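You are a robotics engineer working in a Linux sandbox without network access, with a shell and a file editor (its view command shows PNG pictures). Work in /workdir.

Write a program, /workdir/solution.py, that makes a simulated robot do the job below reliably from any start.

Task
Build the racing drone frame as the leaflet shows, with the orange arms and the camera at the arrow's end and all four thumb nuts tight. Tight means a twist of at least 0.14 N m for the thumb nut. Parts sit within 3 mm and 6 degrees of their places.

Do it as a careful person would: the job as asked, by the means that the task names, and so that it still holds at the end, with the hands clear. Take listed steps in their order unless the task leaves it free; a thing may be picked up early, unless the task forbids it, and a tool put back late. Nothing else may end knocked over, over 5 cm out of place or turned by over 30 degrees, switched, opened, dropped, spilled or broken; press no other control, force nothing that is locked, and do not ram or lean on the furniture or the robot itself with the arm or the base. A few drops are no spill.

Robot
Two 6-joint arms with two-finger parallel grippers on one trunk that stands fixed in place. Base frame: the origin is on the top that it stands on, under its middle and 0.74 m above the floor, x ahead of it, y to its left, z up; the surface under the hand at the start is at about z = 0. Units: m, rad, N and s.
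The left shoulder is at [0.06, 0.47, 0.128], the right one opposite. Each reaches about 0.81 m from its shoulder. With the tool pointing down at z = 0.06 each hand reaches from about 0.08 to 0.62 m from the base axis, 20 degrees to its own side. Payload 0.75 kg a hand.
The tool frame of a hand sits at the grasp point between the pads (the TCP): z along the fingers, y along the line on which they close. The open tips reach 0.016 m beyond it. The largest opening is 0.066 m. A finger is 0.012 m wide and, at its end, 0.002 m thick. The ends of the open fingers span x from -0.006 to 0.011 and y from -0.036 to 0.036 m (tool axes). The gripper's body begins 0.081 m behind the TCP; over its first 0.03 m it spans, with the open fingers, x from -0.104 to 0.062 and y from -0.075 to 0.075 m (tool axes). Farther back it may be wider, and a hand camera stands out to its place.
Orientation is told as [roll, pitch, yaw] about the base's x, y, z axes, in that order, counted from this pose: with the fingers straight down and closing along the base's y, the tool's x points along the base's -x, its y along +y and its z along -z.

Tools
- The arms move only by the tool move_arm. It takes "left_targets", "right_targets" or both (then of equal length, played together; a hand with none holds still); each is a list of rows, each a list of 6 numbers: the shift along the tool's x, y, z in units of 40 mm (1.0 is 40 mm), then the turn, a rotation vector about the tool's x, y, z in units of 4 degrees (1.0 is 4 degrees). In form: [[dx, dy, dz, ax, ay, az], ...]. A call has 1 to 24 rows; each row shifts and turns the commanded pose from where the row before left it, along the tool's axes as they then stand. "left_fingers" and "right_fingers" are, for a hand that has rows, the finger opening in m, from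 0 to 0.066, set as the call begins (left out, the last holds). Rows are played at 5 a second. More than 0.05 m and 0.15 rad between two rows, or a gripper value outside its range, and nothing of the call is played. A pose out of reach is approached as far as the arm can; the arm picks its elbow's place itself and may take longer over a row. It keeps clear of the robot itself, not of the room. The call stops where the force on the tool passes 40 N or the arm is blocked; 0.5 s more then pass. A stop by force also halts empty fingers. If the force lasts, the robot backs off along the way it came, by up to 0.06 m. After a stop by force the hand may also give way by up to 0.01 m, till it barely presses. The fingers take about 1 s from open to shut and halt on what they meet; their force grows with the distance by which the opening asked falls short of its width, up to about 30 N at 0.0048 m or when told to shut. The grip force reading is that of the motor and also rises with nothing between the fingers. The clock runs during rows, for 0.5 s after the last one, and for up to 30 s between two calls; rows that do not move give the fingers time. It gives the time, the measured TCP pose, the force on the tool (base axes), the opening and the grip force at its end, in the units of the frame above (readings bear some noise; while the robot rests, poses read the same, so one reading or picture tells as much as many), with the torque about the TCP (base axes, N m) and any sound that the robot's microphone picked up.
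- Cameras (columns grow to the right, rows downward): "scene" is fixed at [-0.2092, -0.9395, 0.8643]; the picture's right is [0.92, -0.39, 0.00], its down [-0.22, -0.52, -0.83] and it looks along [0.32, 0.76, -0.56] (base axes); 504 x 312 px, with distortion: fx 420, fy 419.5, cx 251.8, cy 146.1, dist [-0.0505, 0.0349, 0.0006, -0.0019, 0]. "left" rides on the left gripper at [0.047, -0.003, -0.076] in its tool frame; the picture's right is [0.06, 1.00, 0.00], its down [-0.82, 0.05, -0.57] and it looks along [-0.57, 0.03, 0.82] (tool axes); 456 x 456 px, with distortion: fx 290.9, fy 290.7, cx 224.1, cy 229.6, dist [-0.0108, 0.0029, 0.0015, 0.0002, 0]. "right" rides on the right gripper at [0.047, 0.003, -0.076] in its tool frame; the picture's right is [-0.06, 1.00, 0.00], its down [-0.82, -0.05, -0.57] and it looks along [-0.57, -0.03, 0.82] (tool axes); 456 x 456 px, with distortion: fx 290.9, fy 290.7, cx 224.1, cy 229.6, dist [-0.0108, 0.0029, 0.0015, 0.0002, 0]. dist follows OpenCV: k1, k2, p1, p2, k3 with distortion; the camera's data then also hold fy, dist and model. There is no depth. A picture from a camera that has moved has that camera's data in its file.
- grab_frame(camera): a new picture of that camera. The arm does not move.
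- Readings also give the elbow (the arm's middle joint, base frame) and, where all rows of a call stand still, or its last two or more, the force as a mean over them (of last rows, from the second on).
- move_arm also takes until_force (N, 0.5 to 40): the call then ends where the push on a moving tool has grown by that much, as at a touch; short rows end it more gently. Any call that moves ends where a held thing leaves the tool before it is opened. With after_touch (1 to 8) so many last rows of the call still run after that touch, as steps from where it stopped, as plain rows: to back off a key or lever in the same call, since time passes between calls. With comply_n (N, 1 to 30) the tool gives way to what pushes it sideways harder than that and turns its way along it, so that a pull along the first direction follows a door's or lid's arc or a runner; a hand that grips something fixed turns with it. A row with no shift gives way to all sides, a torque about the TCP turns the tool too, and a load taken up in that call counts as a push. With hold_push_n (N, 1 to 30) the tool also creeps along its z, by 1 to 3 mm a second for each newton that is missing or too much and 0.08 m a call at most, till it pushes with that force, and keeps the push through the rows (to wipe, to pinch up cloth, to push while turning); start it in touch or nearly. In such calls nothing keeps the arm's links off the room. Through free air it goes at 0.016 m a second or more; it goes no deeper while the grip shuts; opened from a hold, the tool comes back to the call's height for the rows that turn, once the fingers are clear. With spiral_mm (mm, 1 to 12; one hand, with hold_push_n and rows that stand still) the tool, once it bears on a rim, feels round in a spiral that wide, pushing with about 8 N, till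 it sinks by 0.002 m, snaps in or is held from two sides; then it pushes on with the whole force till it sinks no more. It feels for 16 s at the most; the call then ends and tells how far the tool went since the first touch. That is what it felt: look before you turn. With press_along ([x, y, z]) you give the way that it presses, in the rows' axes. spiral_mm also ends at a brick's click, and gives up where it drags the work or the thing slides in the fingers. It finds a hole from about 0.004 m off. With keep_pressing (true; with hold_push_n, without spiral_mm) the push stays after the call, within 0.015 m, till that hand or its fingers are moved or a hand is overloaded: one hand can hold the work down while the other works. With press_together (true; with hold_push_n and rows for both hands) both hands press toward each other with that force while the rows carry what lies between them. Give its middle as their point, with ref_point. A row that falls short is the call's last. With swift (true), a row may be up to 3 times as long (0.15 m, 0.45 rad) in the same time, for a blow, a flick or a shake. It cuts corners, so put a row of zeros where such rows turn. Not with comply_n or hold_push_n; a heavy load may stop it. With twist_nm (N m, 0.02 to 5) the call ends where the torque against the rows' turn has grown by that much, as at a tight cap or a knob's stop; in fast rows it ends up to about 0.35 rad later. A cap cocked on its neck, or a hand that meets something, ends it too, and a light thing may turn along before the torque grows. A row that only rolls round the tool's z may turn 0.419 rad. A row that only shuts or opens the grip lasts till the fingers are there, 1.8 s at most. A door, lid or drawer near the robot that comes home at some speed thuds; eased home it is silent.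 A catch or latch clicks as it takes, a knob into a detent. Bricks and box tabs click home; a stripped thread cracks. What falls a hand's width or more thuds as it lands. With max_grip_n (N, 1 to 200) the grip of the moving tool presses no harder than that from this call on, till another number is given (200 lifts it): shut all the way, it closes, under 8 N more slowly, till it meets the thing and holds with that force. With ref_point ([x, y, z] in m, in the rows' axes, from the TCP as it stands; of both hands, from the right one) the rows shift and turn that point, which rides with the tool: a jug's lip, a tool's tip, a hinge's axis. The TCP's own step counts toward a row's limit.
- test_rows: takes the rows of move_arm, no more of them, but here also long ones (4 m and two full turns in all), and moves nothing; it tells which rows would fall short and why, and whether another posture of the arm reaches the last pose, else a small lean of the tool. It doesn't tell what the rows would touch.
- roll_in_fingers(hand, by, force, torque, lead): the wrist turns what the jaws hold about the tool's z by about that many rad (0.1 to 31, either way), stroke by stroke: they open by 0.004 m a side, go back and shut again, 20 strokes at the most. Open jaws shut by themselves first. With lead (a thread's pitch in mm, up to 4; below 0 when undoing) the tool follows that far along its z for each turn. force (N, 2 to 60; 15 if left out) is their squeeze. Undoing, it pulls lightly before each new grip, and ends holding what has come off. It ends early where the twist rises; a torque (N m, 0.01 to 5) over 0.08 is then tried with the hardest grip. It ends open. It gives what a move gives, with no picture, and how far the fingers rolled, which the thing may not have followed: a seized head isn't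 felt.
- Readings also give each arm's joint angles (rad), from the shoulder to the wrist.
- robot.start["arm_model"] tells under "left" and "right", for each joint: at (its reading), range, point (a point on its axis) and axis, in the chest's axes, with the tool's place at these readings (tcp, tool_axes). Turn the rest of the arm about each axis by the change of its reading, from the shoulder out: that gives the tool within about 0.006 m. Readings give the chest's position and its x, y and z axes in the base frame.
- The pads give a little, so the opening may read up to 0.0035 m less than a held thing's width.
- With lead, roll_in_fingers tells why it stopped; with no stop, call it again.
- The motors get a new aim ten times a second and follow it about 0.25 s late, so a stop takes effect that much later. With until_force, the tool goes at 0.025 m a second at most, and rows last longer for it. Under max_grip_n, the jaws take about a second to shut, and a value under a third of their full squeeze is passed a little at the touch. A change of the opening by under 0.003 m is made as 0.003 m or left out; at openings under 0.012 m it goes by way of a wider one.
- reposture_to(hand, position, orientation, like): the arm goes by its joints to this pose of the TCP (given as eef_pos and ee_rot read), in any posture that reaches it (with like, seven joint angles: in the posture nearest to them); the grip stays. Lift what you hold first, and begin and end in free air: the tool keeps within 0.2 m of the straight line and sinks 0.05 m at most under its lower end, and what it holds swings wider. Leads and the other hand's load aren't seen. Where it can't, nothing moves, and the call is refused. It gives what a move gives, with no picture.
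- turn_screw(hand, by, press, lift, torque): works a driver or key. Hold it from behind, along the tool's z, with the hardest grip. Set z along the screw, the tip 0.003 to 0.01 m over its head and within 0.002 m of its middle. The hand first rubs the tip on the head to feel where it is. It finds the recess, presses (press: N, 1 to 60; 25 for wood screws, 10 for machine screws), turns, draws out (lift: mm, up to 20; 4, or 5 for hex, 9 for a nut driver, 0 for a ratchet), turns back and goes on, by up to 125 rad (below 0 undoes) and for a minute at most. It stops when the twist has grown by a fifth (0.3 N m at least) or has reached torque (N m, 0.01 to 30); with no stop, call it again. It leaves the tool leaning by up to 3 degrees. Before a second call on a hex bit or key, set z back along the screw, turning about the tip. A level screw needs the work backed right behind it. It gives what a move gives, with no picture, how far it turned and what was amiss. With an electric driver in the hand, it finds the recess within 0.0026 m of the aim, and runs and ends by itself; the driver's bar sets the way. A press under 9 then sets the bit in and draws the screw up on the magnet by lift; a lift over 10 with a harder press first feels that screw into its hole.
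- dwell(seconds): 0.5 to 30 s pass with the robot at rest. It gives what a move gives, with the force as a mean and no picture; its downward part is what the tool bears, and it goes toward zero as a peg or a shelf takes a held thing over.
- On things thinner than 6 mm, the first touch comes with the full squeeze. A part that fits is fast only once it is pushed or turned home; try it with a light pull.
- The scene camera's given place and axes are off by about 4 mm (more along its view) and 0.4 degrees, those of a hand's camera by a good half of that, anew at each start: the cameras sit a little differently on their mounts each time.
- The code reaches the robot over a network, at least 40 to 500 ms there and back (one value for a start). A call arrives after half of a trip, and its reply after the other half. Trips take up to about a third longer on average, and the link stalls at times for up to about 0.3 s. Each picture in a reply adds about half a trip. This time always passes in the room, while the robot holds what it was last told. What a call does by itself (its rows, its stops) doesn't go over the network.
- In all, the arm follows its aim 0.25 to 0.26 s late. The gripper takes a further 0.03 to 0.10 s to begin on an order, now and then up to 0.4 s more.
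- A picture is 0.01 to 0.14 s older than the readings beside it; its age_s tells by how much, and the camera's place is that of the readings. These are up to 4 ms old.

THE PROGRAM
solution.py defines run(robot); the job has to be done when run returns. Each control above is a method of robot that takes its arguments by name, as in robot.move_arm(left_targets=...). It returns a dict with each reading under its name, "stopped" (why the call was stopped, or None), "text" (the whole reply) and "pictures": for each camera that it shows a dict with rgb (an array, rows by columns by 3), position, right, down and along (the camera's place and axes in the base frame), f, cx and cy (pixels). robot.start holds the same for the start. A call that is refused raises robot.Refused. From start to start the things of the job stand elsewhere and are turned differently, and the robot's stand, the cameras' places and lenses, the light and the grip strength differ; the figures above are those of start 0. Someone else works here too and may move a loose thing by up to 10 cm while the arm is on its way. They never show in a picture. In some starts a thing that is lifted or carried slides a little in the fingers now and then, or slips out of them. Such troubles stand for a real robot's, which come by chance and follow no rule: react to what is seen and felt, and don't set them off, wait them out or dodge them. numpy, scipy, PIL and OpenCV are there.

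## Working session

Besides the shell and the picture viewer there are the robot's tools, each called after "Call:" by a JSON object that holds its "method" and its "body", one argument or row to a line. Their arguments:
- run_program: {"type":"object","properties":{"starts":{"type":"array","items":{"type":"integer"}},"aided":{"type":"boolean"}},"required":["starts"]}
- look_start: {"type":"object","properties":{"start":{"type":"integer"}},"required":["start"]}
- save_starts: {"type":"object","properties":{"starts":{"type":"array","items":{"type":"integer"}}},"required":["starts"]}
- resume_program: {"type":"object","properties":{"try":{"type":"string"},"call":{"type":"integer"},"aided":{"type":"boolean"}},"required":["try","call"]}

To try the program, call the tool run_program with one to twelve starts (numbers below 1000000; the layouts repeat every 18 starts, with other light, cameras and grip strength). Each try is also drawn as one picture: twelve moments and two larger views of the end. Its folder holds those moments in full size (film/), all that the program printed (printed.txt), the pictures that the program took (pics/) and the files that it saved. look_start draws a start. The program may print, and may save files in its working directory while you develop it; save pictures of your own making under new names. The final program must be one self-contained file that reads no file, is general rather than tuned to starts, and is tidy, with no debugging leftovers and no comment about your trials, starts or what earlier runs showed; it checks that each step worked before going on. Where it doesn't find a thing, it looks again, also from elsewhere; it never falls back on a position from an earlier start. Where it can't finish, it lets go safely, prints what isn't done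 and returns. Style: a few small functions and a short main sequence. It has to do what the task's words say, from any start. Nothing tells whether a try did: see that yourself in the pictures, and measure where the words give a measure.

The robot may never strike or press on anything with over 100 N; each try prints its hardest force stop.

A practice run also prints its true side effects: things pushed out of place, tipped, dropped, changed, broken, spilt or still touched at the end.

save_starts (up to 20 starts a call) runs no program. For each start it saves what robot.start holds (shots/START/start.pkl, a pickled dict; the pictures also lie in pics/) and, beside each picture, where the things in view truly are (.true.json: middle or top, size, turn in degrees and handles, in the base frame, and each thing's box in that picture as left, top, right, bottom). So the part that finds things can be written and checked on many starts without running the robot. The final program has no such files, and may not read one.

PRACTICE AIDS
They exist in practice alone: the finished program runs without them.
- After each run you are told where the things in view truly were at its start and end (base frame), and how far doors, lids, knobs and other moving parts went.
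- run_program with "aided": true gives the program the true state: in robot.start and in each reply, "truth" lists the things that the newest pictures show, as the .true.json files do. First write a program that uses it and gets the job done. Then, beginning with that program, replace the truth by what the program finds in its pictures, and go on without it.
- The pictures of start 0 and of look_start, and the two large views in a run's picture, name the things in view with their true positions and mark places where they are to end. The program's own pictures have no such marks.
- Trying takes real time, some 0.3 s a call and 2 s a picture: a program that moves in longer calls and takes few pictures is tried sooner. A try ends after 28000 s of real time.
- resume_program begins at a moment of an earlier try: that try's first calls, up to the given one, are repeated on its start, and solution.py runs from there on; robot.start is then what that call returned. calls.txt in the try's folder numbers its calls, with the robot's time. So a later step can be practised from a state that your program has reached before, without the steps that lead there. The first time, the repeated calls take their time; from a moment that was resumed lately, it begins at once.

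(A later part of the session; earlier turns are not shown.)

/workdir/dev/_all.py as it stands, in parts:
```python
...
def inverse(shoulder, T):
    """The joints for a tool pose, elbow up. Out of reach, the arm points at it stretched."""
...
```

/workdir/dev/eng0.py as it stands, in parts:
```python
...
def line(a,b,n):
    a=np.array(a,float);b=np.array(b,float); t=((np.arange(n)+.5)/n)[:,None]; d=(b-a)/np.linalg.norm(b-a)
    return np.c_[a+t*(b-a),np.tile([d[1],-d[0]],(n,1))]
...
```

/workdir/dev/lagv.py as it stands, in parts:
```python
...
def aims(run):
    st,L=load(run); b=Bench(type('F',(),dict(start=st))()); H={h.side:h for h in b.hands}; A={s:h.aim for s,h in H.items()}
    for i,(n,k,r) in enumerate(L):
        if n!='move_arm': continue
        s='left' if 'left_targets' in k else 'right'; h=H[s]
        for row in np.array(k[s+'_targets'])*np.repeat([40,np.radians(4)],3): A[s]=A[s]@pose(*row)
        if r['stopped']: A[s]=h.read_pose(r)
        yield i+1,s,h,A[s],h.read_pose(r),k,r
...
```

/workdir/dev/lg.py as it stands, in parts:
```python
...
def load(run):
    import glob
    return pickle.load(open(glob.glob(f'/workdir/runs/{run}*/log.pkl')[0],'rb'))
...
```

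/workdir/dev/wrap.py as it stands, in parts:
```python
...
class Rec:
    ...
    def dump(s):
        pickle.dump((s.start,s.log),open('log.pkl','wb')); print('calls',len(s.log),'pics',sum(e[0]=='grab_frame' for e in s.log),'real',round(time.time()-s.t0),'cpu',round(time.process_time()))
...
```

```bash
cd /workdir; cat dev/wrap.py; grep -n "" runs/024_start125/events.txt | tail -130 | cut -c1-150
```

```text
# ---- dev only
import pickle, time, traceback, sys
np.set_printoptions(precision=2,suppress=True,linewidth=170)
class Rec:
    def __init__(s,robot): s.r=robot; s.start=robot.start; s.log=[]; s.Refused=robot.Refused; s.t0=time.time()
    def __getattr__(s,name):
        f=getattr(s.r,name)
        def g(**k):
            r=f(**k); s.log.append((name,k,r))
            if r.get('stopped') and 'torque grew' not in r['stopped']: ev('STOP',r['stopped'][:150])
            return r
        return g
    def dump(s):
        pickle.dump((s.start,s.log),open('log.pkl','wb')); print('calls',len(s.log),'pics',sum(e[0]=='grab_frame' for e in s.log),'real',round(time.time()-s.t0),'cpu',round(time.process_time()))
EV=[]; REC=[None]
def fmt(x):
    if isinstance(x,np.ndarray) and x.shape==(4,4): x=twist(x); return '(%.1f %.1f %.1f|%.2f %.2f %.2f)'%tuple(x)
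    if isinstance(x,Part): return x.kind+'#%d'%(x.at.start//6-6)
    if isinstance(x,Hand): return x.side
    if isinstance(x,Plan): return 'plan(%s %s at %s grasp %s goal %s)'%(fmt(x.part),x.hand.side,fmt(x.part.pose()),fmt(x.grasp.tool),fmt(x.goal))
    if isinstance(x,Hold): return 'c%d %s motor %d lean %.2f yaw %.2f'%(x.corner,x.hand.side,x.motor,np.arccos(-x.tool[2,2]),np.arctan2(-x.tool[0,1],x.tool[1,1]))
    if isinstance(x,(Bench,View)) or callable(x): return ''
    if isinstance(x,list): return '['+' '.join(map(fmt,x))+']'
    return '%.3f'%x if isinstance(x,float) else str(x)
def ev(*a): EV.append('%4d '%(len(REC[0].log) if REC[0] else 0)+' '.join(map(fmt,a)))
def traced(name,show=False):
    f=globals()[name]
    def g(*a,**k):
        if not show: ev('>',name,*a)
        try: r=f(*a,**k)
        except (Setback,Trouble) as e: ev('!',name,e); raise
        if show: ev('<',name,*a[1:],'=',r)
        return r
    globals()[name]=g
for n in 'pick put mount thread_on press_home let_go park fit_part tighten straighten grip_motor slide_home run_down screw_down free_hands place_plate grip_nut'.split(): traced(n)
for n in 'long_stroke firm_stroke idle_torque choose_site thread_on swing_of'.split(): traced(n,True)
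_measure,_loosen,_scan,_settle=Bench.measure,Belief.loosen,Bench.scan,Hand.settle
def measure(s,hand,view,part,insist=False):
    Z0=part.seen_from(hand)[0]; m=_measure(s,hand,view,part,insist)
    if insist or (m is not None and m<GOOD_MATCH and sys._getframe(1).f_code.co_name=='watch' and False):
        d=twist(inv(Z0)@part.seen_from(hand)[0]); ev('     see',hand.side[0],part,m,'moved %.1f %.1f %.1f|%.0f %.0f %.0f'%(*d[:3],*d[3:]*1e3))
    return m
def loosen(s,member,*a,**k):
    if sys._getframe(1).f_code.co_name=='absorb': ev('     SURPRISE',member)
    _loosen(s,member,*a,**k)
def scan(s,hand):
    _scan(s,hand); ev('scan',hand,hand.pose(),'lost:',s.lost())
_seek=Bench.seek
def seek(s,hand):
    was=s.lost(); _seek(s,hand); ev('seek',hand,hand.pose(),'lost:',s.lost(),'found:',[[p,p.pose(),p.quality] for p in was if p.quality])
Bench.seek=seek
def settle(s,goal,tol):
    n=len(REC[0].log); r=_settle(s,goal,tol); ev('     settle',len(REC[0].log)-n,r); return r
Bench.measure,Belief.loosen,Bench.scan,Hand.settle=measure,loosen,scan,settle
_offset=Bench.offset
def offset(s,part,seat):
    r=_offset(s,part,seat)
    if sys._getframe(1).f_code.co_name in('press_home',): ev('     offset',part,r.round(3))
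    return r
Bench.offset=offset
_run=run
def run(robot):
    robot=REC[0]=Rec(robot)
    try: _run(robot)
    except Exception: traceback.print_exc(limit=-4)
    open('events.txt','w').write('\n'.join(EV)+'\n'); robot.dump()
198: 271      see r bottom plate#0 0.735 moved 0.8 0.8 -0.1|2 -2 9
199: 271      see r spacer#8 None moved -0.0 0.0 0.0|-0 0 0
200: 271      offset spacer#8 [-0.9   0.23  2.12  0.   -0.   -0.01]
201: 271 > let_go  right spacer#8 bottom plate#0 (32.0 32.0 16.0|-0.00 0.00 0.79) [1.   0.6  1.   0.02 0.03 0.03]
202: 274      see r bottom plate#0 0.814 moved 0.2 -0.5 -0.1|-1 1 1
203: 274      see r spacer#8 0.993 moved -0.0 -0.4 0.5|7 -20 -1
204: 274 > fit_part  spacer (32.0 -32.0 16.0|0.00 0.00 -0.79)
205: 274 > pick  plan(spacer#6 right at (436.8 -104.8 -0.0|-0.00 -0.00 0.06) grasp (0.0 0.0 27.0|0.00 3.14 0.00) goal (250.9 -12.5 16.8|-0.00 -0.00 -0
206: 276      see r spacer#6 0.979 moved -0.2 0.1 0.1|-0 -0 6
207: 278      see r spacer#6 0.925 moved 0.0 0.0 -0.0|-0 -1 79
208: 282      settle 3 0.516
209: 285      see r spacer#6 1.000 moved -0.5 0.0 0.9|0 -22 0
210: 285 > mount  plan(spacer#6 right at (438.0 -106.0 19.8|-0.04 -0.01 -2.99) grasp (0.0 0.0 27.0|0.00 3.14 0.00) goal (251.5 -12.3 16.8|-0.00 -0.00 
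211: 288      see r bottom plate#0 0.924 moved 2.5 -0.6 0.4|-1 -3 1
212: 288      see r spacer#6 1.000 moved -0.1 0.0 0.4|2 -2 0
213: 288 > thread_on  right spacer#6 (32.0 -32.0 16.0|0.00 -0.00 -0.39)
214: 290      see r bottom plate#0 0.931 moved -0.0 0.2 0.4|1 -0 0
215: 290      see r spacer#6 1.000 moved -0.1 0.0 0.2|1 0 0
216: 293      see r bottom plate#0 0.913 moved -0.0 -0.0 -0.2|-0 0 -1
217: 293      see r spacer#6 None moved 0.0 0.0 0.0|-0 -0 0
218: 299      see r bottom plate#0 0.883 moved 0.1 0.1 -0.7|-0 1 -2
219: 299      see r spacer#6 None moved -0.0 -0.0 0.0|-0 0 0
220: 299 < thread_on right spacer#6 (32.0 -32.0 16.0|0.00 -0.00 -0.39) = True
221: 299 > press_home  right spacer#6 (32.0 -32.0 16.0|0.00 -0.00 -0.39)
222: 299      offset spacer#6 [-0.59 -0.26 28.45  0.   -0.    0.  ]
223: 301      see r bottom plate#0 0.828 moved -0.1 -0.2 -0.1|-1 0 -2
224: 301      see r spacer#6 None moved 0.0 0.0 0.0|-0 0 0
225: 306      see r bottom plate#0 0.841 moved -0.1 0.4 -0.3|1 2 4
226: 306      see r spacer#6 None moved 0.0 0.0 0.0|-0 -0 -0
227: 306      offset spacer#6 [-1.05  0.47  2.28  0.01 -0.   -0.  ]
228: 306 > let_go  right spacer#6 bottom plate#0 (32.0 -32.0 16.0|0.00 -0.00 -0.39) [1.   0.6  1.   0.02 0.03 0.03]
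229: 309      see r bottom plate#0 0.908 moved 0.4 0.1 0.3|0 1 -3
230: 309      see r spacer#6 0.958 moved -0.2 -0.3 0.6|5 -11 0
231: 309 > fit_part  spacer (-32.0 -32.0 16.0|-0.00 -0.00 -2.36)
232: 309 > park  [spacer#7 spacer#9]
233: 309 > pick  plan(spacer#7 right at (486.8 -11.2 -0.2|-0.00 0.00 -0.03) grasp (-4.5 0.0 25.2|0.00 2.79 0.00) goal (345.0 0.0 0.0|0.00 0.00 0.00))
234: 311      see r spacer#7 1.000 moved 1.3 2.4 1.5|2 -5 19
235: 313      see r spacer#7 1.000 moved -0.0 0.8 -0.2|-2 -1 19
236: 318      settle 4 3.457
237: 321      see r spacer#7 1.000 moved 0.9 0.1 0.2|0 21 -1
238: 321 > put  right spacer#7 (345.0 0.0 0.0|0.00 0.00 0.00)
239: 323      see r spacer#7 0.958 moved 0.1 -0.0 -0.1|2 -5 -2
240: 327 > let_go  right spacer#7 None (345.0 0.0 0.0|0.00 0.00 0.00) [2.4  2.4  0.2  0.   0.   0.04]
241: 330      SURPRISE orange arm#2
242: 330      SURPRISE bottom plate#0
243: 330      see r spacer#7 1.000 moved 5.4 1.8 1.2|5 -3 0
244: 330 > pick  plan(spacer#7 left at (349.2 1.3 0.1|0.00 0.00 0.00) grasp (0.0 0.0 27.0|0.00 3.14 0.00) goal (190.6 -9.5 15.7|0.01 -0.00 -2.36))
245: 333      see l spacer#7 0.921 moved -0.7 0.5 0.1|-0 0 9
246: 335      SURPRISE bottom plate#0
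247: 335      see l spacer#7 0.876 moved -0.5 0.7 -0.1|-1 -0 -12
248: 340      settle 4 2.847
249: 343      SURPRISE bottom plate#0
250: 343      see l spacer#7 0.919 moved -0.2 -0.0 0.4|-3 -12 -0
251: 343 > mount  plan(spacer#7 left at (347.5 -2.5 22.9|0.02 -0.01 1.57) grasp (0.0 0.0 27.0|0.00 3.14 0.00) goal (188.9 -11.8 14.7|-0.00 0.01 -2.37)
252: 346      see l bottom plate#0 0.895 moved -0.9 -2.2 -0.7|-9 -12 -5
253: 346      see l spacer#7 0.827 moved -0.0 -0.0 0.1|-3 -3 -0
254: 346 > thread_on  left spacer#7 (-32.0 -32.0 16.0|-0.00 0.00 -2.36)
255: 348      see l bottom plate#0 0.891 moved 0.2 0.1 0.4|0 -1 -1
256: 348      see l spacer#7 0.877 moved -0.1 -0.0 0.2|1 1 0
257: 351      see l bottom plate#0 0.853 moved -0.0 0.1 0.0|1 -0 -2
258: 351      see l spacer#7 None moved 0.0 0.0 0.0|0 -0 0
259: 354      see l bottom plate#0 0.860 moved 0.3 0.1 0.3|0 -1 -6
260: 354      see l spacer#7 None moved 0.0 0.0 0.0|-0 0 0
261: 354 < thread_on left spacer#7 (-32.0 -32.0 16.0|-0.00 0.00 -2.36) = True
262: 354 > press_home  left spacer#7 (-32.0 -32.0 16.0|-0.00 0.00 -2.36)
263: 354      offset spacer#7 [-0.55 -0.18 26.91 -0.    0.    0.  ]
264: 356      see l bottom plate#0 0.775 moved -0.2 0.3 -0.6|1 -1 -1
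265: 356      see l spacer#7 None moved 0.0 -0.0 0.0|-0 -0 0
266: 360      see l bottom plate#0 0.786 moved 0.3 -0.3 -0.8|-1 -1 -0
267: 360      SURPRISE white arm#3
268: 360      see l spacer#7 None moved 0.0 0.0 -0.0|-0 -0 -0
269: 360      offset spacer#7 [-0.96  0.53  1.61  0.01 -0.    0.  ]
270: 360 > let_go  left spacer#7 bottom plate#0 (-32.0 -32.0 16.0|-0.00 0.00 -2.36) [1.   0.6  1.   0.02 0.03 0.03]
271: 363      see l bottom plate#0 0.884 moved 0.4 0.2 -0.8|1 -1 1
272: 363      see l spacer#7 0.929 moved 0.1 0.3 0.7|-9 -8 1
273: 363 > fit_part  spacer (-32.0 32.0 16.0|0.00 0.00 2.36)
274: 363 > park  [spacer#9]
275: 363 > pick  plan(spacer#9 left at (423.2 68.2 8.6|-0.44 1.52 0.39) grasp (-13.0 0.0 13.0|0.00 1.57 0.00) goal (395.0 62.0 6.0|1.21 1.21 -1.21))
276: 365      see l spacer#9 0.000 moved 0.0 -0.0 -0.0|0 0 0
277: 365 ! pick the spacer is not where it should be
278: 365 ! park the spacer is not where it should be
279: 365 ! fit_part the spacer is not where it should be
280: 365 > free_hands 
281: 369 seek left (372.3 75.5 195.8|0.00 -2.89 0.02) lost: [spacer#9] found: []
282: 371 seek left (380.0 67.0 182.3|2.12 -2.06 0.26) lost: [] found: [[spacer#9 (202.6 47.0 21.7|-1.65 0.86 1.62) 1.000]]
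283: 371 > fit_part  spacer (-32.0 32.0 16.0|0.00 0.00 2.36)
284: 371 > park  [spacer#9]
285: 371 ! park the spacer seems to lie where no hand can take it
286: 371 ! fit_part the spacer seems to lie where no hand can take it
287: 371 > free_hands 
288: 373 seek left (202.4 52.5 188.7|0.00 -2.89 -0.01) lost: [] found: [[spacer#9 (199.2 52.6 15.8|0.06 -0.03 -0.05) 0.831]]
289: 373 > fit_part  spacer (-32.0 32.0 16.0|0.00 0.00 2.36)
290: 373 > park  [spacer#9]
291: 373 > pick  plan(spacer#9 left at (199.2 52.6 15.8|0.06 -0.03 -0.05) grasp (0.0 0.0 27.0|0.00 3.14 0.00) goal (220.0 125.0 0.0|0.00 0.00 0.00))
292: 375      see l spacer#9 0.832 moved -1.7 -1.3 -5.0|7 -9 -49
293: 377      see l spacer#9 0.750 moved 1.5 -0.5 -5.5|0 -27 -49
294: 381 STOP stopped in row 1 (left hand): the force on the tool passed its limit at 40 N (the readings are from after the stop); the commanded pose 
295: 381 ! pick stopped in row 1 (left hand): the force on the tool passed its limit at 40 N (the readings are from after the stop); the commanded pos
296: 381 ! park stopped in row 1 (left hand): the force on the tool passed its limit at 40 N (the readings are from after the stop); the commanded pos
297: 381 ! fit_part stopped in row 1 (left hand): the force on the tool passed its limit at 40 N (the readings are from after the stop); the commanded
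298: 381 > free_hands 
299: 383 > fit_part  spacer (-32.0 32.0 16.0|0.00 0.00 2.36)
300: 383 > park  [spacer#9]
301: 383 ! park the spacer seems to lie where no hand can take it
302: 383 ! fit_part the spacer seems to lie where no hand can take it
303: 383 > free_hands 
304: 387 seek left (198.5 53.4 177.0|0.01 -2.87 -0.03) lost: [] found: [[spacer#9 (203.3 45.3 23.0|-1.66 0.95 1.56) 0.970]]
305: 387 > fit_part  spacer (-32.0 32.0 16.0|0.00 0.00 2.36)
306: 387 > park  [spacer#9]
307: 387 ! park the spacer seems to lie where no hand can take it
308: 387 ! fit_part the spacer seems to lie where no hand can take it
309: 387 > free_hands 
310: 389 seek left (204.1 46.3 196.7|-0.01 -2.88 0.01) lost: [] found: [[spacer#9 (203.1 45.1 22.0|-1.65 0.96 1.54) 0.988]]
311: 389 > fit_part  spacer (-32.0 32.0 16.0|0.00 0.00 2.36)
312: 389 > park  [spacer#9]
313: 389 ! park the spacer seems to lie where no hand can take it
314: 389 ! fit_part the spacer seems to lie where no hand can take it
315: 389 > free_hands 
316: 391 seek left (204.6 45.1 192.6|0.01 -2.88 0.00) lost: [] found: [[spacer#9 (203.6 45.3 23.0|-1.62 0.88 1.61) 0.971]]
317: 391 > fit_part  spacer (-32.0 32.0 16.0|0.00 0.00 2.36)
318: 391 > park  [spacer#9]
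319: 391 ! park the spacer seems to lie where no hand can take it
320: 391 ! fit_part the spacer seems to lie where no hand can take it
321: 391 > free_hands 
322: 393 seek left (204.7 44.9 192.0|-0.00 -2.88 0.01) lost: [] found: [[spacer#9 (190.4 65.8 22.8|0.76 1.39 -0.80) 0.950]]
323: 393 > fit_part  spacer (-32.0 32.0 16.0|0.00 0.00 2.36)
324: 393 > park  [spacer#9]
325: 393 ! park the spacer seems to lie where no hand can take it
326: 393 ! fit_part the spacer seems to lie where no hand can take it
327: 393 > free_hands 
```

```bash
cd /workdir; sed -n 1,197p runs/024_start125/events.txt | grep -v "^ *[0-9]*      see\|offset" | cut -c1-190; cat dev/tt.py; cat dev/pc.py
```

```text
   3 scan left (356.2 477.6 245.0|-0.73 -2.80 -0.04) lost: [bottom plate#0 orange arm#1 orange arm#2 white arm#3 white arm#4 camera deck#5 spacer#6 spacer#7 spacer#8 spacer#9 top plate#10 th
   5 scan left (376.8 265.9 246.9|-1.50 -2.50 -0.15) lost: [white arm#4 top plate#10 thumb nut#12 thumb nut#13 thumb nut#14]
   7 scan left (361.3 179.6 252.4|-0.01 -2.89 -0.01) lost: [white arm#4 top plate#10 thumb nut#12 thumb nut#13 thumb nut#14]
  10 scan left (182.6 58.4 249.3|2.61 -1.51 0.36) lost: [white arm#4 top plate#10 thumb nut#12 thumb nut#13 thumb nut#14]
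  13 scan left (197.5 241.0 252.8|1.44 -2.52 0.22) lost: [white arm#4 top plate#10 thumb nut#12 thumb nut#13 thumb nut#14]
  16 scan right (361.4 -480.5 250.1|0.71 -2.80 0.09) lost: [white arm#4 top plate#10 thumb nut#12 thumb nut#13 thumb nut#14]
  18 scan right (380.9 -265.1 248.1|1.47 -2.53 0.27) lost: [white arm#4 top plate#10 thumb nut#14]
  20 scan right (357.0 -181.8 251.5|0.01 -2.88 0.02) lost: [white arm#4 thumb nut#14]
  23 scan right (177.7 -59.1 249.3|-2.60 -1.50 -0.35) lost: [white arm#4 thumb nut#14]
  26 scan right (200.6 -241.4 255.3|-1.45 -2.51 -0.21) lost: [white arm#4 thumb nut#14]
  29 seek left (167.6 -1.8 190.4|-0.00 -2.90 -0.01) lost: [white arm#4 thumb nut#14] found: []
  31 seek left (170.5 -2.6 178.5|2.13 -2.07 0.27) lost: [white arm#4 thumb nut#14] found: []
  34 seek left (169.3 1.0 190.7|-2.12 -2.05 -0.28) lost: [white arm#4] found: [[thumb nut#14 (119.7 -190.2 -0.0|0.00 0.00 0.01) 0.856]]
  37 seek left (178.8 59.5 250.0|1.89 -2.24 0.25) lost: [white arm#4] found: []
  40 seek right (179.9 -56.4 245.3|-1.89 -2.27 -0.26) lost: [white arm#4] found: []
  43 seek left (202.0 236.5 252.6|0.50 -2.86 0.07) lost: [] found: [[white arm#4 (480.9 232.6 10.3|1.27 1.34 1.30) 0.774]]
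  43 > place_plate 
  43 < choose_site = (220.0 15.0 0.0|0.00 0.00 0.00)
  43 > park  [spacer#9]
  43 > pick  plan(spacer#9 right at (283.1 -13.1 0.0|-0.00 0.00 -0.03) grasp (0.0 0.0 27.0|0.00 3.14 0.00) goal (370.0 -25.0 0.0|0.00 0.00 0.00))
  53      settle 4 3.124
  54 STOP stopped in row 1 (right hand): the held thing left the tool; the commanded pose is now the measured one
  54 ! pick the fingers missed the spacer
  54 ! park the fingers missed the spacer
  54 ! place_plate the fingers missed the spacer
  54 > free_hands 
  58 seek right (278.4 -13.3 202.7|0.02 -2.89 -0.04) lost: [] found: [[spacer#9 (424.0 67.9 9.3|-0.37 1.51 0.37) 0.934]]
  58 > place_plate 
  58 < choose_site = (220.0 15.0 0.0|0.00 0.00 0.00)
  58 > pick  plan(bottom plate#0 left at (322.6 73.0 0.6|-0.00 -0.00 0.56) grasp (32.0 32.0 40.0|1.20 2.90 -0.00) goal (220.0 15.0 0.0|0.00 0.00 0.00))
  67      settle 3 0.879
  70 > put  left bottom plate#0 (220.0 15.0 0.0|0.00 0.00 0.00)
  74 > let_go  left bottom plate#0 None (220.0 15.0 0.0|0.00 0.00 0.00) [2.4  2.4  0.2  0.   0.   0.04]
  77 > fit_part  orange arm (32.0 32.0 4.0|0.00 0.00 0.79)
  77 > pick  plan(orange arm#1 left at (288.8 265.7 1.1|-0.04 -0.03 -1.85) grasp (29.0 0.0 17.5|0.00 3.14 0.00) goal (251.5 48.4 4.0|-0.00 -0.00 0.78))
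  81      SURPRISE orange arm#2
  84      settle 2 0.588
  87      SURPRISE orange arm#2
  87 > mount  plan(orange arm#1 left at (291.6 263.5 22.4|-0.02 -0.04 -1.87) grasp (29.0 0.0 17.5|0.00 3.14 0.00) goal (251.7 48.2 3.9|-0.00 0.00 0.78))
  89 > thread_on  left orange arm#1 (32.0 32.0 4.0|0.00 0.00 0.79)
 100 < thread_on left orange arm#1 (32.0 32.0 4.0|0.00 0.00 0.79) = True
 100 > press_home  left orange arm#1 (32.0 32.0 4.0|0.00 0.00 0.79)
 105 > let_go  left orange arm#1 bottom plate#0 (32.0 32.0 4.0|0.00 0.00 0.79) [1.   0.6  1.   0.02 0.03 0.03]
 108 > fit_part  orange arm (32.0 -32.0 4.0|0.00 0.00 -0.79)
 108 > pick  plan(orange arm#2 left at (189.8 187.7 -0.1|0.03 -0.05 1.39) grasp (29.0 0.0 17.5|0.00 3.14 0.00) goal (253.2 -13.5 4.0|0.00 -0.00 -0.80))
 114      settle 1 0.696
 117 > mount  plan(orange arm#2 left at (188.2 186.0 25.9|0.02 -0.03 1.39) grasp (29.0 0.0 17.5|0.00 3.14 0.00) goal (252.9 -13.1 4.0|0.00 -0.00 -0.79))
 119 > thread_on  left orange arm#2 (32.0 -32.0 4.0|-0.00 -0.00 -0.79)
 129 < thread_on left orange arm#2 (32.0 -32.0 4.0|-0.00 -0.00 -0.79) = True
 129 > press_home  left orange arm#2 (32.0 -32.0 4.0|-0.00 -0.00 -0.79)
 134 > let_go  left orange arm#2 bottom plate#0 (32.0 -32.0 4.0|-0.00 -0.00 -0.79) [1.   0.6  1.   0.02 0.03 0.03]
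 137 > fit_part  white arm (-32.0 -32.0 4.0|-0.00 -0.00 -2.36)
 137 > pick  plan(white arm#3 left at (377.2 317.9 1.1|-0.05 -0.03 -1.80) grasp (29.0 0.0 17.5|0.00 3.14 0.00) goal (187.8 -13.9 4.4|0.00 -0.00 -2.36))
 146      settle 4 0.794
 149 > mount  plan(white arm#3 left at (378.8 318.8 24.5|-0.02 -0.02 -1.80) grasp (29.0 0.0 17.5|0.00 3.14 0.00) goal (187.5 -14.0 4.4|0.00 -0.00 -2.36))
 151 > thread_on  left white arm#3 (-32.0 -32.0 4.0|0.00 0.00 -2.36)
 161 < thread_on left white arm#3 (-32.0 -32.0 4.0|0.00 0.00 -2.36) = True
 161 > press_home  left white arm#3 (-32.0 -32.0 4.0|0.00 0.00 -2.36)
 166 > let_go  left white arm#3 bottom plate#0 (-32.0 -32.0 4.0|0.00 0.00 -2.36) [1.   0.6  1.   0.02 0.03 0.03]
 169 > fit_part  white arm (-32.0 32.0 4.0|0.00 0.00 2.36)
 169 > park  [white arm#4]
 169 > pick  plan(white arm#4 left at (478.1 231.0 10.2|1.28 1.32 1.29) grasp (79.2 13.0 18.0|1.15 -1.15 1.25) goal (370.0 150.0 10.3|1.33 1.24 1.22))
 171 ! pick the white arm is not where it should be
 171 ! park the white arm is not where it should be
 171 ! fit_part the white arm is not where it should be
 171 > free_hands 
 174 seek left (381.2 228.0 188.4|0.00 -2.88 0.01) lost: [] found: [[white arm#4 (487.7 232.0 1.0|0.03 -0.03 1.67) 0.864]]
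 174 > fit_part  white arm (-32.0 32.0 4.0|0.00 0.00 2.36)
 174 > pick  plan(white arm#4 left at (487.7 232.0 1.0|0.03 -0.03 1.67) grasp (29.0 0.0 17.5|0.00 3.14 0.00) goal (188.3 51.2 4.5|-0.00 0.00 2.34))
 180      settle 1 0.570
 183 > mount  plan(white arm#4 left at (488.6 231.5 21.1|0.04 -0.03 1.67) grasp (29.0 0.0 17.5|0.00 3.14 0.00) goal (188.6 51.0 4.5|-0.00 0.00 2.34))
 186 > thread_on  left white arm#4 (-32.0 32.0 4.0|0.00 0.00 2.36)
 196 < thread_on left white arm#4 (-32.0 32.0 4.0|0.00 0.00 2.36) = True
 196 > press_home  left white arm#4 (-32.0 32.0 4.0|0.00 0.00 2.36)
 201 > let_go  left white arm#4 bottom plate#0 (-32.0 32.0 4.0|0.00 0.00 2.36) [1.   0.6  1.   0.02 0.03 0.03]
 204 > fit_part  camera deck (0.0 0.0 13.0|0.00 0.00 0.00)
 204 > pick  plan(camera deck#5 left at (471.8 98.5 -0.6|-0.00 0.00 1.51) grasp (0.0 0.0 23.0|0.00 3.14 0.00) goal (220.1 18.6 13.7|-0.00 -0.00 -0.02))
 214      settle 4 2.035
 217 > mount  plan(camera deck#5 left at (470.9 97.3 21.0|0.00 0.00 1.50) grasp (0.0 0.0 23.0|0.00 3.14 0.00) goal (218.9 19.0 13.7|-0.00 -0.00 -0.02))
 219 > thread_on  left camera deck#5 (0.0 -0.0 13.0|-0.00 0.00 -0.00)
 230 < thread_on left camera deck#5 (0.0 -0.0 13.0|-0.00 0.00 -0.00) = True
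 230 > press_home  left camera deck#5 (0.0 -0.0 13.0|-0.00 0.00 -0.00)
 235 > let_go  left camera deck#5 bottom plate#0 (0.0 -0.0 13.0|-0.00 0.00 -0.00) [1.   0.6  1.   0.02 0.03 0.03]
 238 > fit_part  spacer (32.0 32.0 16.0|0.00 0.00 0.79)
 238 > pick  plan(spacer#8 right at (289.7 -245.8 -0.0|-0.00 -0.00 -0.03) grasp (0.0 0.0 27.0|0.00 3.14 0.00) goal (251.4 50.2 16.7|-0.00 -0.00 0.77))
 246      settle 2 0.783
 249 > mount  plan(spacer#8 right at (292.0 -244.0 26.1|-0.02 -0.01 -0.97) grasp (0.0 0.0 27.0|0.00 3.14 0.00) goal (251.4 50.2 16.7|-0.00 -0.00 0.77))
 251 > thread_on  right spacer#8 (32.0 32.0 16.0|-0.00 0.00 0.79)
 264 < thread_on right spacer#8 (32.0 32.0 16.0|-0.00 0.00 0.79) = True
 264 > press_home  right spacer#8 (32.0 32.0 16.0|-0.00 0.00 0.79)
# true poses of a kind at pictures: tt.py RUN kind lo hi
from eng import *
run,kind,lo,hi=sys.argv[1:]; st,L=load(run); last=None
for i in range(int(lo),int(hi)):
    n,k,r=L[i]
    if n=='grab_frame':
        s=' | '.join('%s %s yaw %s tilt %s z %s'%(t['name'][:6],(np.array(t['centre'][:2])*1e3).round(),t['yaw'],t['tilt'],(np.array(t['foot_top_z'])*1e3).round()) for t in r['truth'] if any(x in t['name'] for x in kind.split(',')))
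        if s!=last: print(i+1,s)
        last=s
# calls with readings and truth: pc.py RUN lo hi kinds  [also makes a sheet of the pictures]
from eng import *
run,lo,hi,kinds=sys.argv[1:5]; st,L=load(run); ims=[]; names=[]
for i in range(int(lo)-1,int(hi)):
    n,k,r=L[i]
    if n=='move_arm':
        s='left' if 'left_targets' in k else 'right'
        print(i+1,s[0],(np.array(r[s+'_eef_pos'])*1e3).round(1),np.array(r[s+'_ee_rot']).round(2),np.round(r[s+'_force']),r[s+'_grip_width'],len(k[s+'_targets']),'STOP' if r['stopped'] else '')
    else:
        print('   pic',i+1,' '.join('%s%s y%d t%d'%(t['name'][:3],(np.array(t['centre'])*1e3).round().astype(int).tolist(),t['yaw'],t['tilt']) for t in r['truth'] if any(x in t['name'] for x in kinds.split(','))))
        ims.append(r['pictures'][k['camera']]['rgb']); names.append(i+1)
if ims: sheet(ims[:8],out='m.png',cols=4,sc=1,names=names)
```

```bash
cd /workdir/dev; export OMP_NUM_THREADS=1 OPENBLAS_NUM_THREADS=1; python pc.py 024_start125 44 58 spacer | cut -c1-200; cp m.png m1.png; python pc.py 024_start125 362 372 spacer| cut -c1-220
```

```text
44 l [258.9 473.6 252.9] [0.01 0.01 0.03] [-4. -2.  0.] 0.066 8 
45 r [280.8 -14.9  98.9] [0.02 0.04 0.35] [ -8. -14.  -3.] 0.066 13 
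   pic 46 spa[485, -9, 12] y-10 t0 spa[436, -103, 12] y-87 t0 spa[288, -244, 12] y-105 t0 spa[279, -12, 12] y-137 t0
47 r [280.9 -17.6  51.8] [0.02 0.05 0.43] [0. 0. 5.] 0.0233 2 
   pic 48 spa[485, -9, 12] y-10 t0 spa[436, -103, 12] y-87 t0 spa[288, -244, 12] y-105 t0 spa[279, -12, 12] y-137 t0
49 r [280.2 -18.   35.8] [0.04 0.04 0.49] [-0.  1.  4.] 0.0233 1 
50 r [280.8 -15.7  30.9] [0.04 0.04 0.49] [ -6. -12.   1.] 0.0233 1 
51 r [280.  -16.9  27.1] [0.04 0.04 0.49] [ 7. 13. -3.] 0.0233 1 
52 r [281.7 -15.6  30.8] [0.04 0.04 0.49] [ 1. -0. -6.] 0.0233 1 
53 r [280.6 -18.2  29.1] [0.04 0.04 0.49] [ 4.  8. -4.] 0.0233 1 
54 r [279.9 -18.4  29.3] [0.04 0.04 0.49] [1. 2. 0.] 0.0 1 STOP
55 r [280.  -18.4  29.3] [0.04 0.04 0.49] [1. 1. 0.] 0.011 1 
56 r [280.  -17.1  84.3] [0.04 0.04 0.49] [ 1.  2. -5.] 0.011 2 
57 r [278.  -18.7 208.7] [0.05 0.3  0.03] [-11. -18.  -7.] 0.066 7 
   pic 58 spa[485, -9, 12] y-10 t0 spa[436, -103, 12] y-87 t0 spa[288, -244, 12] y-105 t0 spa[432, 78, 9] y-60 t90
362 l [186.9 -10.6  84.2] [ 0.02  0.04 -2.34] [ 1.  0. -6.] 0.0231 2 
   pic 363 spa[187, -11, 28] y90 t0 spa[251, -11, 28] y68 t0 spa[251, 54, 28] y-3 t0 spa[194, 58, 22] y-147 t90
364 l [429.1  73.3  99.1] [-0.04 -0.02  0.56] [-12.  12.  -3.] 0.066 23 
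   pic 365 spa[187, -11, 28] y90 t0 spa[251, -11, 28] y68 t0 spa[251, 54, 28] y-3 t0 spa[194, 58, 22] y-147 t90
366 l [429.4  73.2  99.8] [-0.04 -0.02  0.56] [-12.  11.  -3.] 0.066 1 
367 l [429.5  74.2 145.3] [-0.03 -0.02  0.56] [ 1. -1. -4.] 0.066 2 
368 l [371.2  77.  196.5] [0.03 0.23 0.05] [-14.  16.  -7.] 0.066 7 
   pic 369 spa[187, -11, 28] y90 t0 spa[251, -11, 28] y68 t0 spa[251, 54, 28] y-3 t0 spa[194, 58, 22] y-147 t90
370 l [379.2  69.9 180.5] [-0.01  0.22  1.63] [ 10. -12.   4.] 0.066 14 
   pic 371 spa[187, -11, 28] y90 t0 spa[251, -11, 28] y68 t0 spa[251, 54, 28] y-3 t0 spa[194, 58, 22] y-147 t90
372 l [202.8  54.6 186.7] [0.04 0.22 0.04] [-2.  4. -4.] 0.066 14 
```

View /workdir/dev/m1.png

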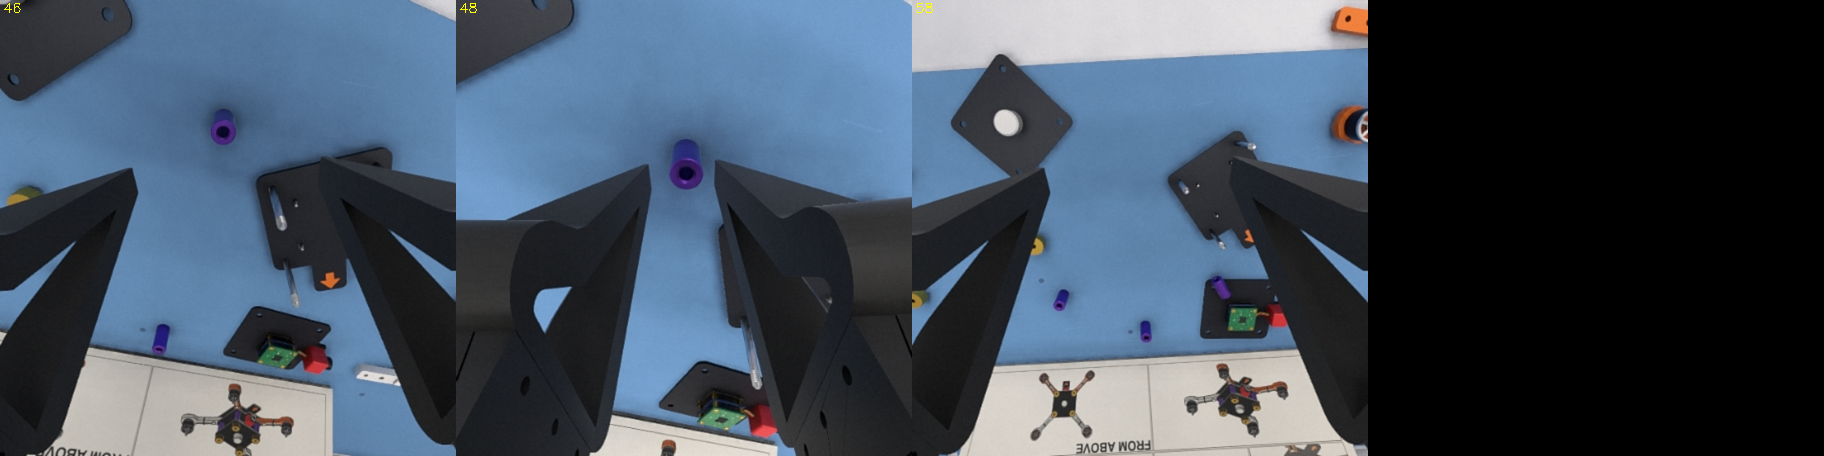

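View /workdir/dev/m.png

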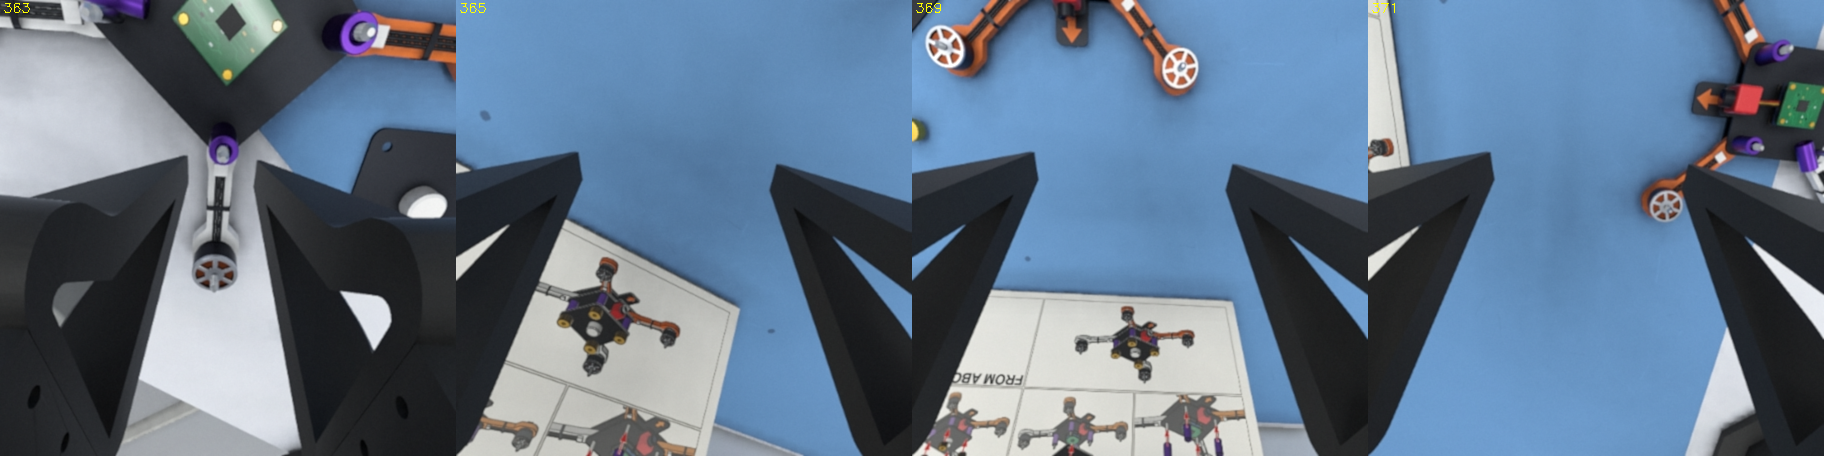

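```bash
cd /workdir/dev; cat lagv.py; cat eng.py | head -40; grep -n "class Arm" -A60 ../src/c_filter.py | head -100
```

```text
# commanded minus measured joints: lagv.py RUN side lo hi
from eng import *
import re
def aims(run):
    st,L=load(run); b=Bench(type('F',(),dict(start=st))()); H={h.side:h for h in b.hands}; A={s:h.aim for s,h in H.items()}
    for i,(n,k,r) in enumerate(L):
        if n!='move_arm': continue
        s='left' if 'left_targets' in k else 'right'; h=H[s]
        for row in np.array(k[s+'_targets'])*np.repeat([40,np.radians(4)],3): A[s]=A[s]@pose(*row)
        if r['stopped']: A[s]=h.read_pose(r)
        yield i+1,s,h,A[s],h.read_pose(r),k,r
if __name__=='__main__':
    run,side,lo,hi=sys.argv[1:]
    for i,s,h,A,M,k,r in aims(run):
        if s==side and int(lo)<=i<=int(hi):
            d=inverse(h.shoulder,A)-inverse(h.shoulder,M); q=np.array(r[s+'_joint angles'])
            print(i,len(k[s+'_targets']),(A-M)[:3,3].round(),(d*1e3).round(),q.round(2),r['text'].split('\n')[0][:130])
import glob,pickle,json,time,sys
_src=''.join(open(f).read() for f in sorted(glob.glob('/workdir/src/[a-z]_*.py')))
open('/workdir/dev/_all.py','w').write(_src)
exec(compile(_src,'/workdir/dev/_all.py','exec'))
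from lg import sheet,load
np.set_printoptions(precision=3,suppress=True,linewidth=170)
def overlay(view,items,up,sc=2,crop=False):
    im=cv2.resize(np.clip(view.rgb,0,255).astype(np.uint8),None,fx=sc,fy=sc,interpolation=cv2.INTER_CUBIC); U=[]
    for i,(shape,Z) in enumerate(items):
        e=outline(view,shape,Z,items[:i]+items[i+1:],up)
        if not len(e.points): continue
        off,cl=edge_offsets(view,e,Z,2); u=view.pixels(apply(Z,e.points)); U.append(u)
        for p,o,c in zip(u,off,cl): cv2.circle(im,tuple((((p+.5)*sc-.5)*16).astype(int)),12,(0,255,0) if c>.4 and abs(o)<0.9 else (255,0,0),-1,cv2.LINE_AA,4)
    if crop and U:
        lo=np.clip(U[0].min(0)-10,0,456).astype(int)*sc; hi=np.clip(U[0].max(0)+10,0,456).astype(int)*sc; im=im[lo[1]:hi[1],lo[0]:hi[0]]
    return im
def truth_pose(t,kind):
    x,y=np.array(t['centre'][:2])*1e3; a=np.radians(t['yaw'])
    if kind=='bottom plate': return pose(x,y,rz=a-pi/2)@pose(-16)
    if kind=='camera deck': return pose(x,y,rz=a-pi/2)@pose(-9)
    if kind.endswith('arm'): return pose(x,y,rz=a)@pose(-34,0,1)@pose(ry=-0.03)
    if kind=='leaflet': return pose(x,y,rz=a+pi/2)
    return pose(x,y,rz=a)
def truth_list(things):
    arms=sorted([t for t in things if t['name']=='motor arm'],key=lambda t:t['centre'][0]); out=[]
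    for t in things:
        k=t['name']
        if k=='motor arm': k='orange arm' if arms.index(t)<2 else 'white arm'
        if k=='racing frame leaflet': k='leaflet'
        if k in SHAPES: out.append((k,truth_pose(t,k)))
    return out
def truth_start(n):
    T=[]
    for f in sorted(glob.glob(f'/workdir/shots/{n%18}/pics/*.true.json')):
        for t in json.load(open(f))['things']:
            if not any(u['name']==t['name'] and u['centre']==t['centre'] for u in T): T.append(t)
    return truth_list(T)
118:class Arm:
119-    """What is believed of an arm: a fixed and a drifting offset of its joints, and its camera's mount."""
120-
121-    def __init__(self, belief, side, start):
122-        self.belief, self.side = belief, side
123-        model = start['arm_model'][side]
124-        self.shoulder = 1000 * np.add(model['point'][1], start['chest position'])
125-        self.limits = np.delete(model['range'], 2, axis=0)
126-        self.offset, self.drift = np.zeros(6), np.zeros(6)
127-        self.joints = inverse(self.shoulder, self.read_pose(start))
128-        picture = start['pictures'][side]
129-        camera = pose(*1000 * np.array(picture['position']))
130-        camera[:3, :3] = Rotation.from_matrix(np.c_[picture['right'], picture['down'], picture['along']]).as_matrix()
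131-        self.mount = inv(self.read_pose(start)) @ camera
132-        belief.add(self, np.r_[JOINT_ERROR, JOINT_DRIFT, MOUNT_ERROR])
133-        self.take(start)
134-
135-    def read_pose(self, reply):
136-        turn = Rotation.from_euler('xyz', reply[self.side + '_ee_rot']).as_rotvec()
137-        return pose(*1000 * np.array(reply[self.side + '_eef_pos']), *turn) @ DOWN
138-
139-    def take(self, reply):
140-        """Takes in the readings after a move; the farther it went, the less the old drift holds."""
141-        joints = inverse(self.shoulder, self.read_pose(reply))
142-        keep = np.exp(-norm((joints - self.joints) * (1, 1, 1, 1, 1, 0.1)) ** 1.5 - 0.001)
143-        self.belief.loosen(self, np.r_[np.zeros(6), JOINT_DRIFT * np.sqrt(1 - keep ** 2), np.zeros(6)],
144-                           np.repeat([1, keep, 1], 6))
145-        self.drift *= keep
146-        self.joints, self.opening = joints, 1000 * reply[self.side + '_grip_width']
147-        self.torque = -self.read_pose(reply)[:3, 2] @ reply[self.side + '_torque']
148-
149-    def correct(self, step):
150-        self.offset += step[:6]
151-        self.drift += step[6:12]
152-        self.mount = nudged(self.mount, step[12:])
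153-
154-    def pose(self):
155-        return forward(self.shoulder, self.joints + self.offset + self.drift)[0]
156-
157-    def camera(self):
158-        return self.pose() @ self.mount
159-
160-    def rows(self, of_camera=False):
161-        """How the filter's errors move the tool or its camera, as a twist in the base frame."""
162-        tool, screws = forward(self.shoulder, self.joints + self.offset + self.drift)
163-        return self.belief.rows(self, np.c_[screws, screws, of_camera * adjoint(tool @ pose(*self.mount[:3, 3]))])
```

```bash
cd /workdir; for r in runs/024_*; do echo -n "$r "; grep " settle " $r/events.txt | awk '{n[$3]++; if($4>2)b++; if($4>1.5)c++; t++} END{printf "n1 %d n2 %d n3 %d n4 %d  >1.5: %d >2: %d of %d\n", n[1],n[2],n[3],n[4],c,b,t}'; done
```

```text
runs/024_start111 n1 33 n2 18 n3 11 n4 12  >1.5: 7 >2: 1 of 74
runs/024_start122 n1 29 n2 18 n3 6 n4 18  >1.5: 10 >2: 3 of 71
runs/024_start123 n1 22 n2 14 n3 11 n4 24  >1.5: 12 >2: 3 of 71
runs/024_start124 n1 4 n2 1 n3 3 n4 11  >1.5: 8 >2: 8 of 19
runs/024_start125 n1 2 n2 2 n3 2 n4 5  >1.5: 4 >2: 4 of 11
runs/024_start126 n1 15 n2 26 n3 12 n4 18  >1.5: 10 >2: 3 of 71
runs/024_start127 n1 15 n2 21 n3 14 n4 31  >1.5: 12 >2: 4 of 81
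runs/024_start128 n1 21 n2 14 n3 12 n4 26  >1.5: 10 >2: 4 of 73
runs/024_start129 n1 37 n2 17 n3 6 n4 13  >1.5: 3 >2: 1 of 73
runs/024_start130 n1 21 n2 16 n3 7 n4 25  >1.5: 7 >2: 2 of 69
```

```bash
cd /workdir/dev; export OMP_NUM_THREADS=1 OPENBLAS_NUM_THREADS=1; cat > jd.py <<'E'
# dumps commanded and measured joints of every move: jd.py RUN...  -> /tmp/jd_RUN.pkl
from lagv import *
for run in sys.argv[1:]:
    D=[]
    for i,s,h,A,M,k,r in aims(run):
        D.append(dict(i=i,side=s,u=inverse(h.shoulder,A),q=inverse(h.shoulder,M),rows=len(k[s+'_targets']),stop=r['stopped'],w=r[s+'_grip_width'],fing=k.get(s+'_fingers'),f=r[s+'_force'],z=M[2,3],keys=[x for x in k if 'targets' not in x and 'fingers' not in x],text=r['text'].split('\n')[0][:200],gf=r[s+'_grasp_force']))
    pickle.dump(D,open(f'/tmp/jd_{run}.pkl','wb'))
E
python jd.py $(cd ../runs; ls -d 024_*); python - <<'E'
import pickle,numpy as np
np.set_printoptions(suppress=True,linewidth=200)
D=pickle.load(open('/tmp/jd_024_start125.pkl','rb'))
last={}
for d in D:
    p=last.get(d['side']); last[d['side']]=d
    if p and (45<=d['i']<=54 or 310<=d['i']<=319 or 332<=d['i']<=341 or 206<=d['i']<=215):
        f=lambda x:' '.join('%5.0f'%v for v in np.clip(x*1e3,-9999,9999))
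        print(d['i'],d['side'][0],'du',f(d['u']-p['u']),'| dq',f(d['q']-p['q']),'| u-q',f(d['u']-d['q']))
E
```

```text
45 r du  1121  1102  -822   -12  -279   757 | dq  1132  1116  -841   -29  -275   761 | u-q     0     2     0     2     1     4
47 r du    -8    48    91    14  -120  -107 | dq    -6    44    86     9  -115   -99 | u-q    -2     7     6     7    -4    -4
49 r du     2    16    35     3   -61   -59 | dq    -0     6    46     4   -67   -59 | u-q     1    17    -5     6     1    -4
50 r du     0     8   -14     0   -10    -1 | dq     0    16   -11     2    -2    -0 | u-q     1     9    -8     4    -7    -5
51 r du    -1   -38    20    -2    -4    -1 | dq     0     0    13     0   -13    -7 | u-q    -0   -29    -1     2     3     1
52 r du    -1    -4   -19    -1    12    10 | dq    -1     1   -14    -1    12     5 | u-q     0   -34    -5     2     3     6
53 r du     2    -4    22     3   -11    -3 | dq     0    -7    19    -2   -12     3 | u-q     2   -31    -3     7     4     1
54 r du    -2    29     5    -4    -4    -2 | dq    -0    -2     2     3    -0    -1 | u-q     0     0     0     0     0     0
206 l du   197   315  -557     3   235 -2079 | dq   199   325  -562    -3   237 -2079 | u-q    -2     7     6     1    -8    -6
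208 l du    11    44   123     7  -131     5 | dq     9    31   119     0  -128     2 | u-q     0    21    10     8   -11    -4
210 l du    -7    17    44     4   -65    -6 | dq    -1    17    46     4   -61    -6 | u-q    -6    21     8     7   -15    -4
211 l du     0     4     6     2   -15     9 | dq    -3     8     6     8   -19     1 | u-q    -2    17     7     1   -12     4
212 l du     5   -35   -12    -9     7     1 | dq    -0     1     2    -6    -4     4 | u-q     3   -20    -7    -2     0     2
213 l du     2    -3    -6     5     5    -6 | dq     1    -3    -5     0     2    -2 | u-q     4   -20    -8     3     4    -3
214 l du     0     1    15     0     2     4 | dq     1     3    -1     1     8     0 | u-q     4   -22     8     3    -2     1
215 l du     0     0     0     0     0     0 | dq     2    -2     2    -4     1     3 | u-q     2   -20     6     6    -3    -3
310 r du  -323   140  -213   -53  -268 -1460 | dq  -320   110  -216   -47  -269 -1450 | u-q    -3     9   -13    -3     7    -9
312 r du    -7   116   -49     7   -63   -29 | dq   -11   105   -44    14   -56   -37 | u-q     2    20   -18   -11     1    -0
314 r du     8    55   -29    -6   -28   -17 | dq     5    58   -31   -11   -28   -16 | u-q     5    17   -17    -6     1    -2
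315 r du    -5    11    -7     9    -5     8 | dq    -0     7    -7    11    -9    -4 | u-q     0    20   -18    -8     6    10
316 r du     0    -3     9    -9    10     4 | dq    -1     3    -0    -9     4     7 | u-q     1    14    -9    -8    12     7
317 r du     1   -20     2     8    -3    -8 | dq     0    -1     2     2     6     2 | u-q     2    -5    -9    -2     3    -3
318 r du    -1    10    -8     0    -8    -3 | dq     0     1   -12     4     2    -5 | u-q     1     5    -5    -6    -7    -1
319 r du     0     0    -0    -0     0     0 | dq     0     1    -4    -0    -6     0 | u-q     1     4    -1    -6    -1    -1
332 l du -1035  1295 -1163    18  -117 -2608 | dq -1064  1311 -1204    48   -87 -2639 | u-q     1    -1    36    -7   -27     0
334 l du    14    32   126   -16  -135   -11 | dq    16     9   163   -19  -163    -4 | u-q    -1    22    -1    -5     1    -7
336 l du    -6    20    28     7   -46    18 | dq    -0    26    15     5   -38     8 | u-q    -7    16    12    -2    -8     3
337 l du    -0   -21    10    -6   -13     3 | dq    -3     1    12    -2   -13     3 | u-q    -5    -6    10    -6    -8     3
338 l du     5    -5    -8     1     4     0 | dq     0     1    -4    -1     5     0 | u-q     0   -12     6    -4   -10     3
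339 l du     1    -6    10     1    -7     1 | dq    -0    -1    -0    -0     1    -0 | u-q     2   -17    16    -3   -17     3
340 l du     1     1     2     0    -4     1 | dq     0    -1    11     1   -17    -1 | u-q     3   -16     8    -4    -4     5
341 l du     0     0     0     0     0     0 | dq     1    -0    -7    -1    10     2 | u-q     2   -16    15    -3   -14     3
```

```bash
cd /workdir/dev; export OMP_NUM_THREADS=1 OPENBLAS_NUM_THREADS=1; python -c "import matplotlib; print(matplotlib.__version__)"; cat lagp.py | head -30
```

```text
from lagv import *
rows=[]
for run in sys.argv[1:]:
  D={'left':[],'right':[]}
  for i,s,h,A,M,k,r in aims(run):
    e=twist(pose(*-M[:3,3])@A@inv(M)@pose(*M[:3,3])); D[s].append((i,*(A-M)[:3,3],*e[3:]*300,bool(r['stopped'])))
  for s in D:
    im=np.full((220,1300,3),255,np.uint8); d=np.array(D[s],float)
    for y in (-20,0,20): cv2.line(im,(0,110-3*y),(1300,110-3*y),(200,200,200))
    for x in range(0,1300,100): cv2.line(im,(x,0),(x,220),(220,220,220))
    for row in d:
        for c,col in ((1,(255,0,0)),(2,(0,160,0)),(3,(0,0,255)),(4,(255,160,0)),(5,(160,0,160)),(6,(0,0,0))): cv2.circle(im,(int(row[0]),int(110-3*row[c])),1,col,-1)
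        if row[7]: cv2.line(im,(int(row[0]),200),(int(row[0]),220),(0,0,0))
    rows.append(im)
sheet(rows,out='m.png',cols=1)Traceback (most recent call last):
  File "<string>", line 1, in <module>
    import matplotlib; print(matplotlib.__version__)
    ^^^^^^^^^^^^^^^^^
ModuleNotFoundError: No module named 'matplotlib'
```

```bash
cd /workdir/dev; export OMP_NUM_THREADS=1 OPENBLAS_NUM_THREADS=1; cat > jp.py <<'E'
import pickle,numpy as np,cv2,sys
rows=[]
for run in sys.argv[1:]:
    D=pickle.load(open(f'/tmp/jd_{run}.pkl','rb')); last={}
    ims=[np.full((260,260,3),255,np.uint8) for _ in range(6)]
    for im in ims:
        for y in (-20,-10,0,10,20): cv2.line(im,(0,130-3*y),(260,130-3*y),(200,200,200) if y else (0,0,0))
        cv2.line(im,(130,0),(130,260),(0,0,0)); cv2.rectangle(im,(0,0),(259,259),(0,0,0))
    for d in D:
        p=last.get(d['side']); last[d['side']]=d
        if p and not d['stop'] and d['gf']<3 and d['z']<130 and not d['keys']:
            dq=(d['q']-p['q'])*1e3; e=(d['u']-d['q'])*1e3
            for j in range(6): cv2.circle(ims[j],(int(130+np.sign(dq[j])*18*np.log1p(abs(dq[j]))),int(130-3*e[j])),1,(0,0,255) if d['side']=='left' else (255,0,0),-1)
    rows.append(np.hstack(ims))
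cv2.imwrite('m.png',np.vstack(rows))
E
python jp.py 024_start125 024_start127 024_start128 024_start129
```

```text
(no output)
```

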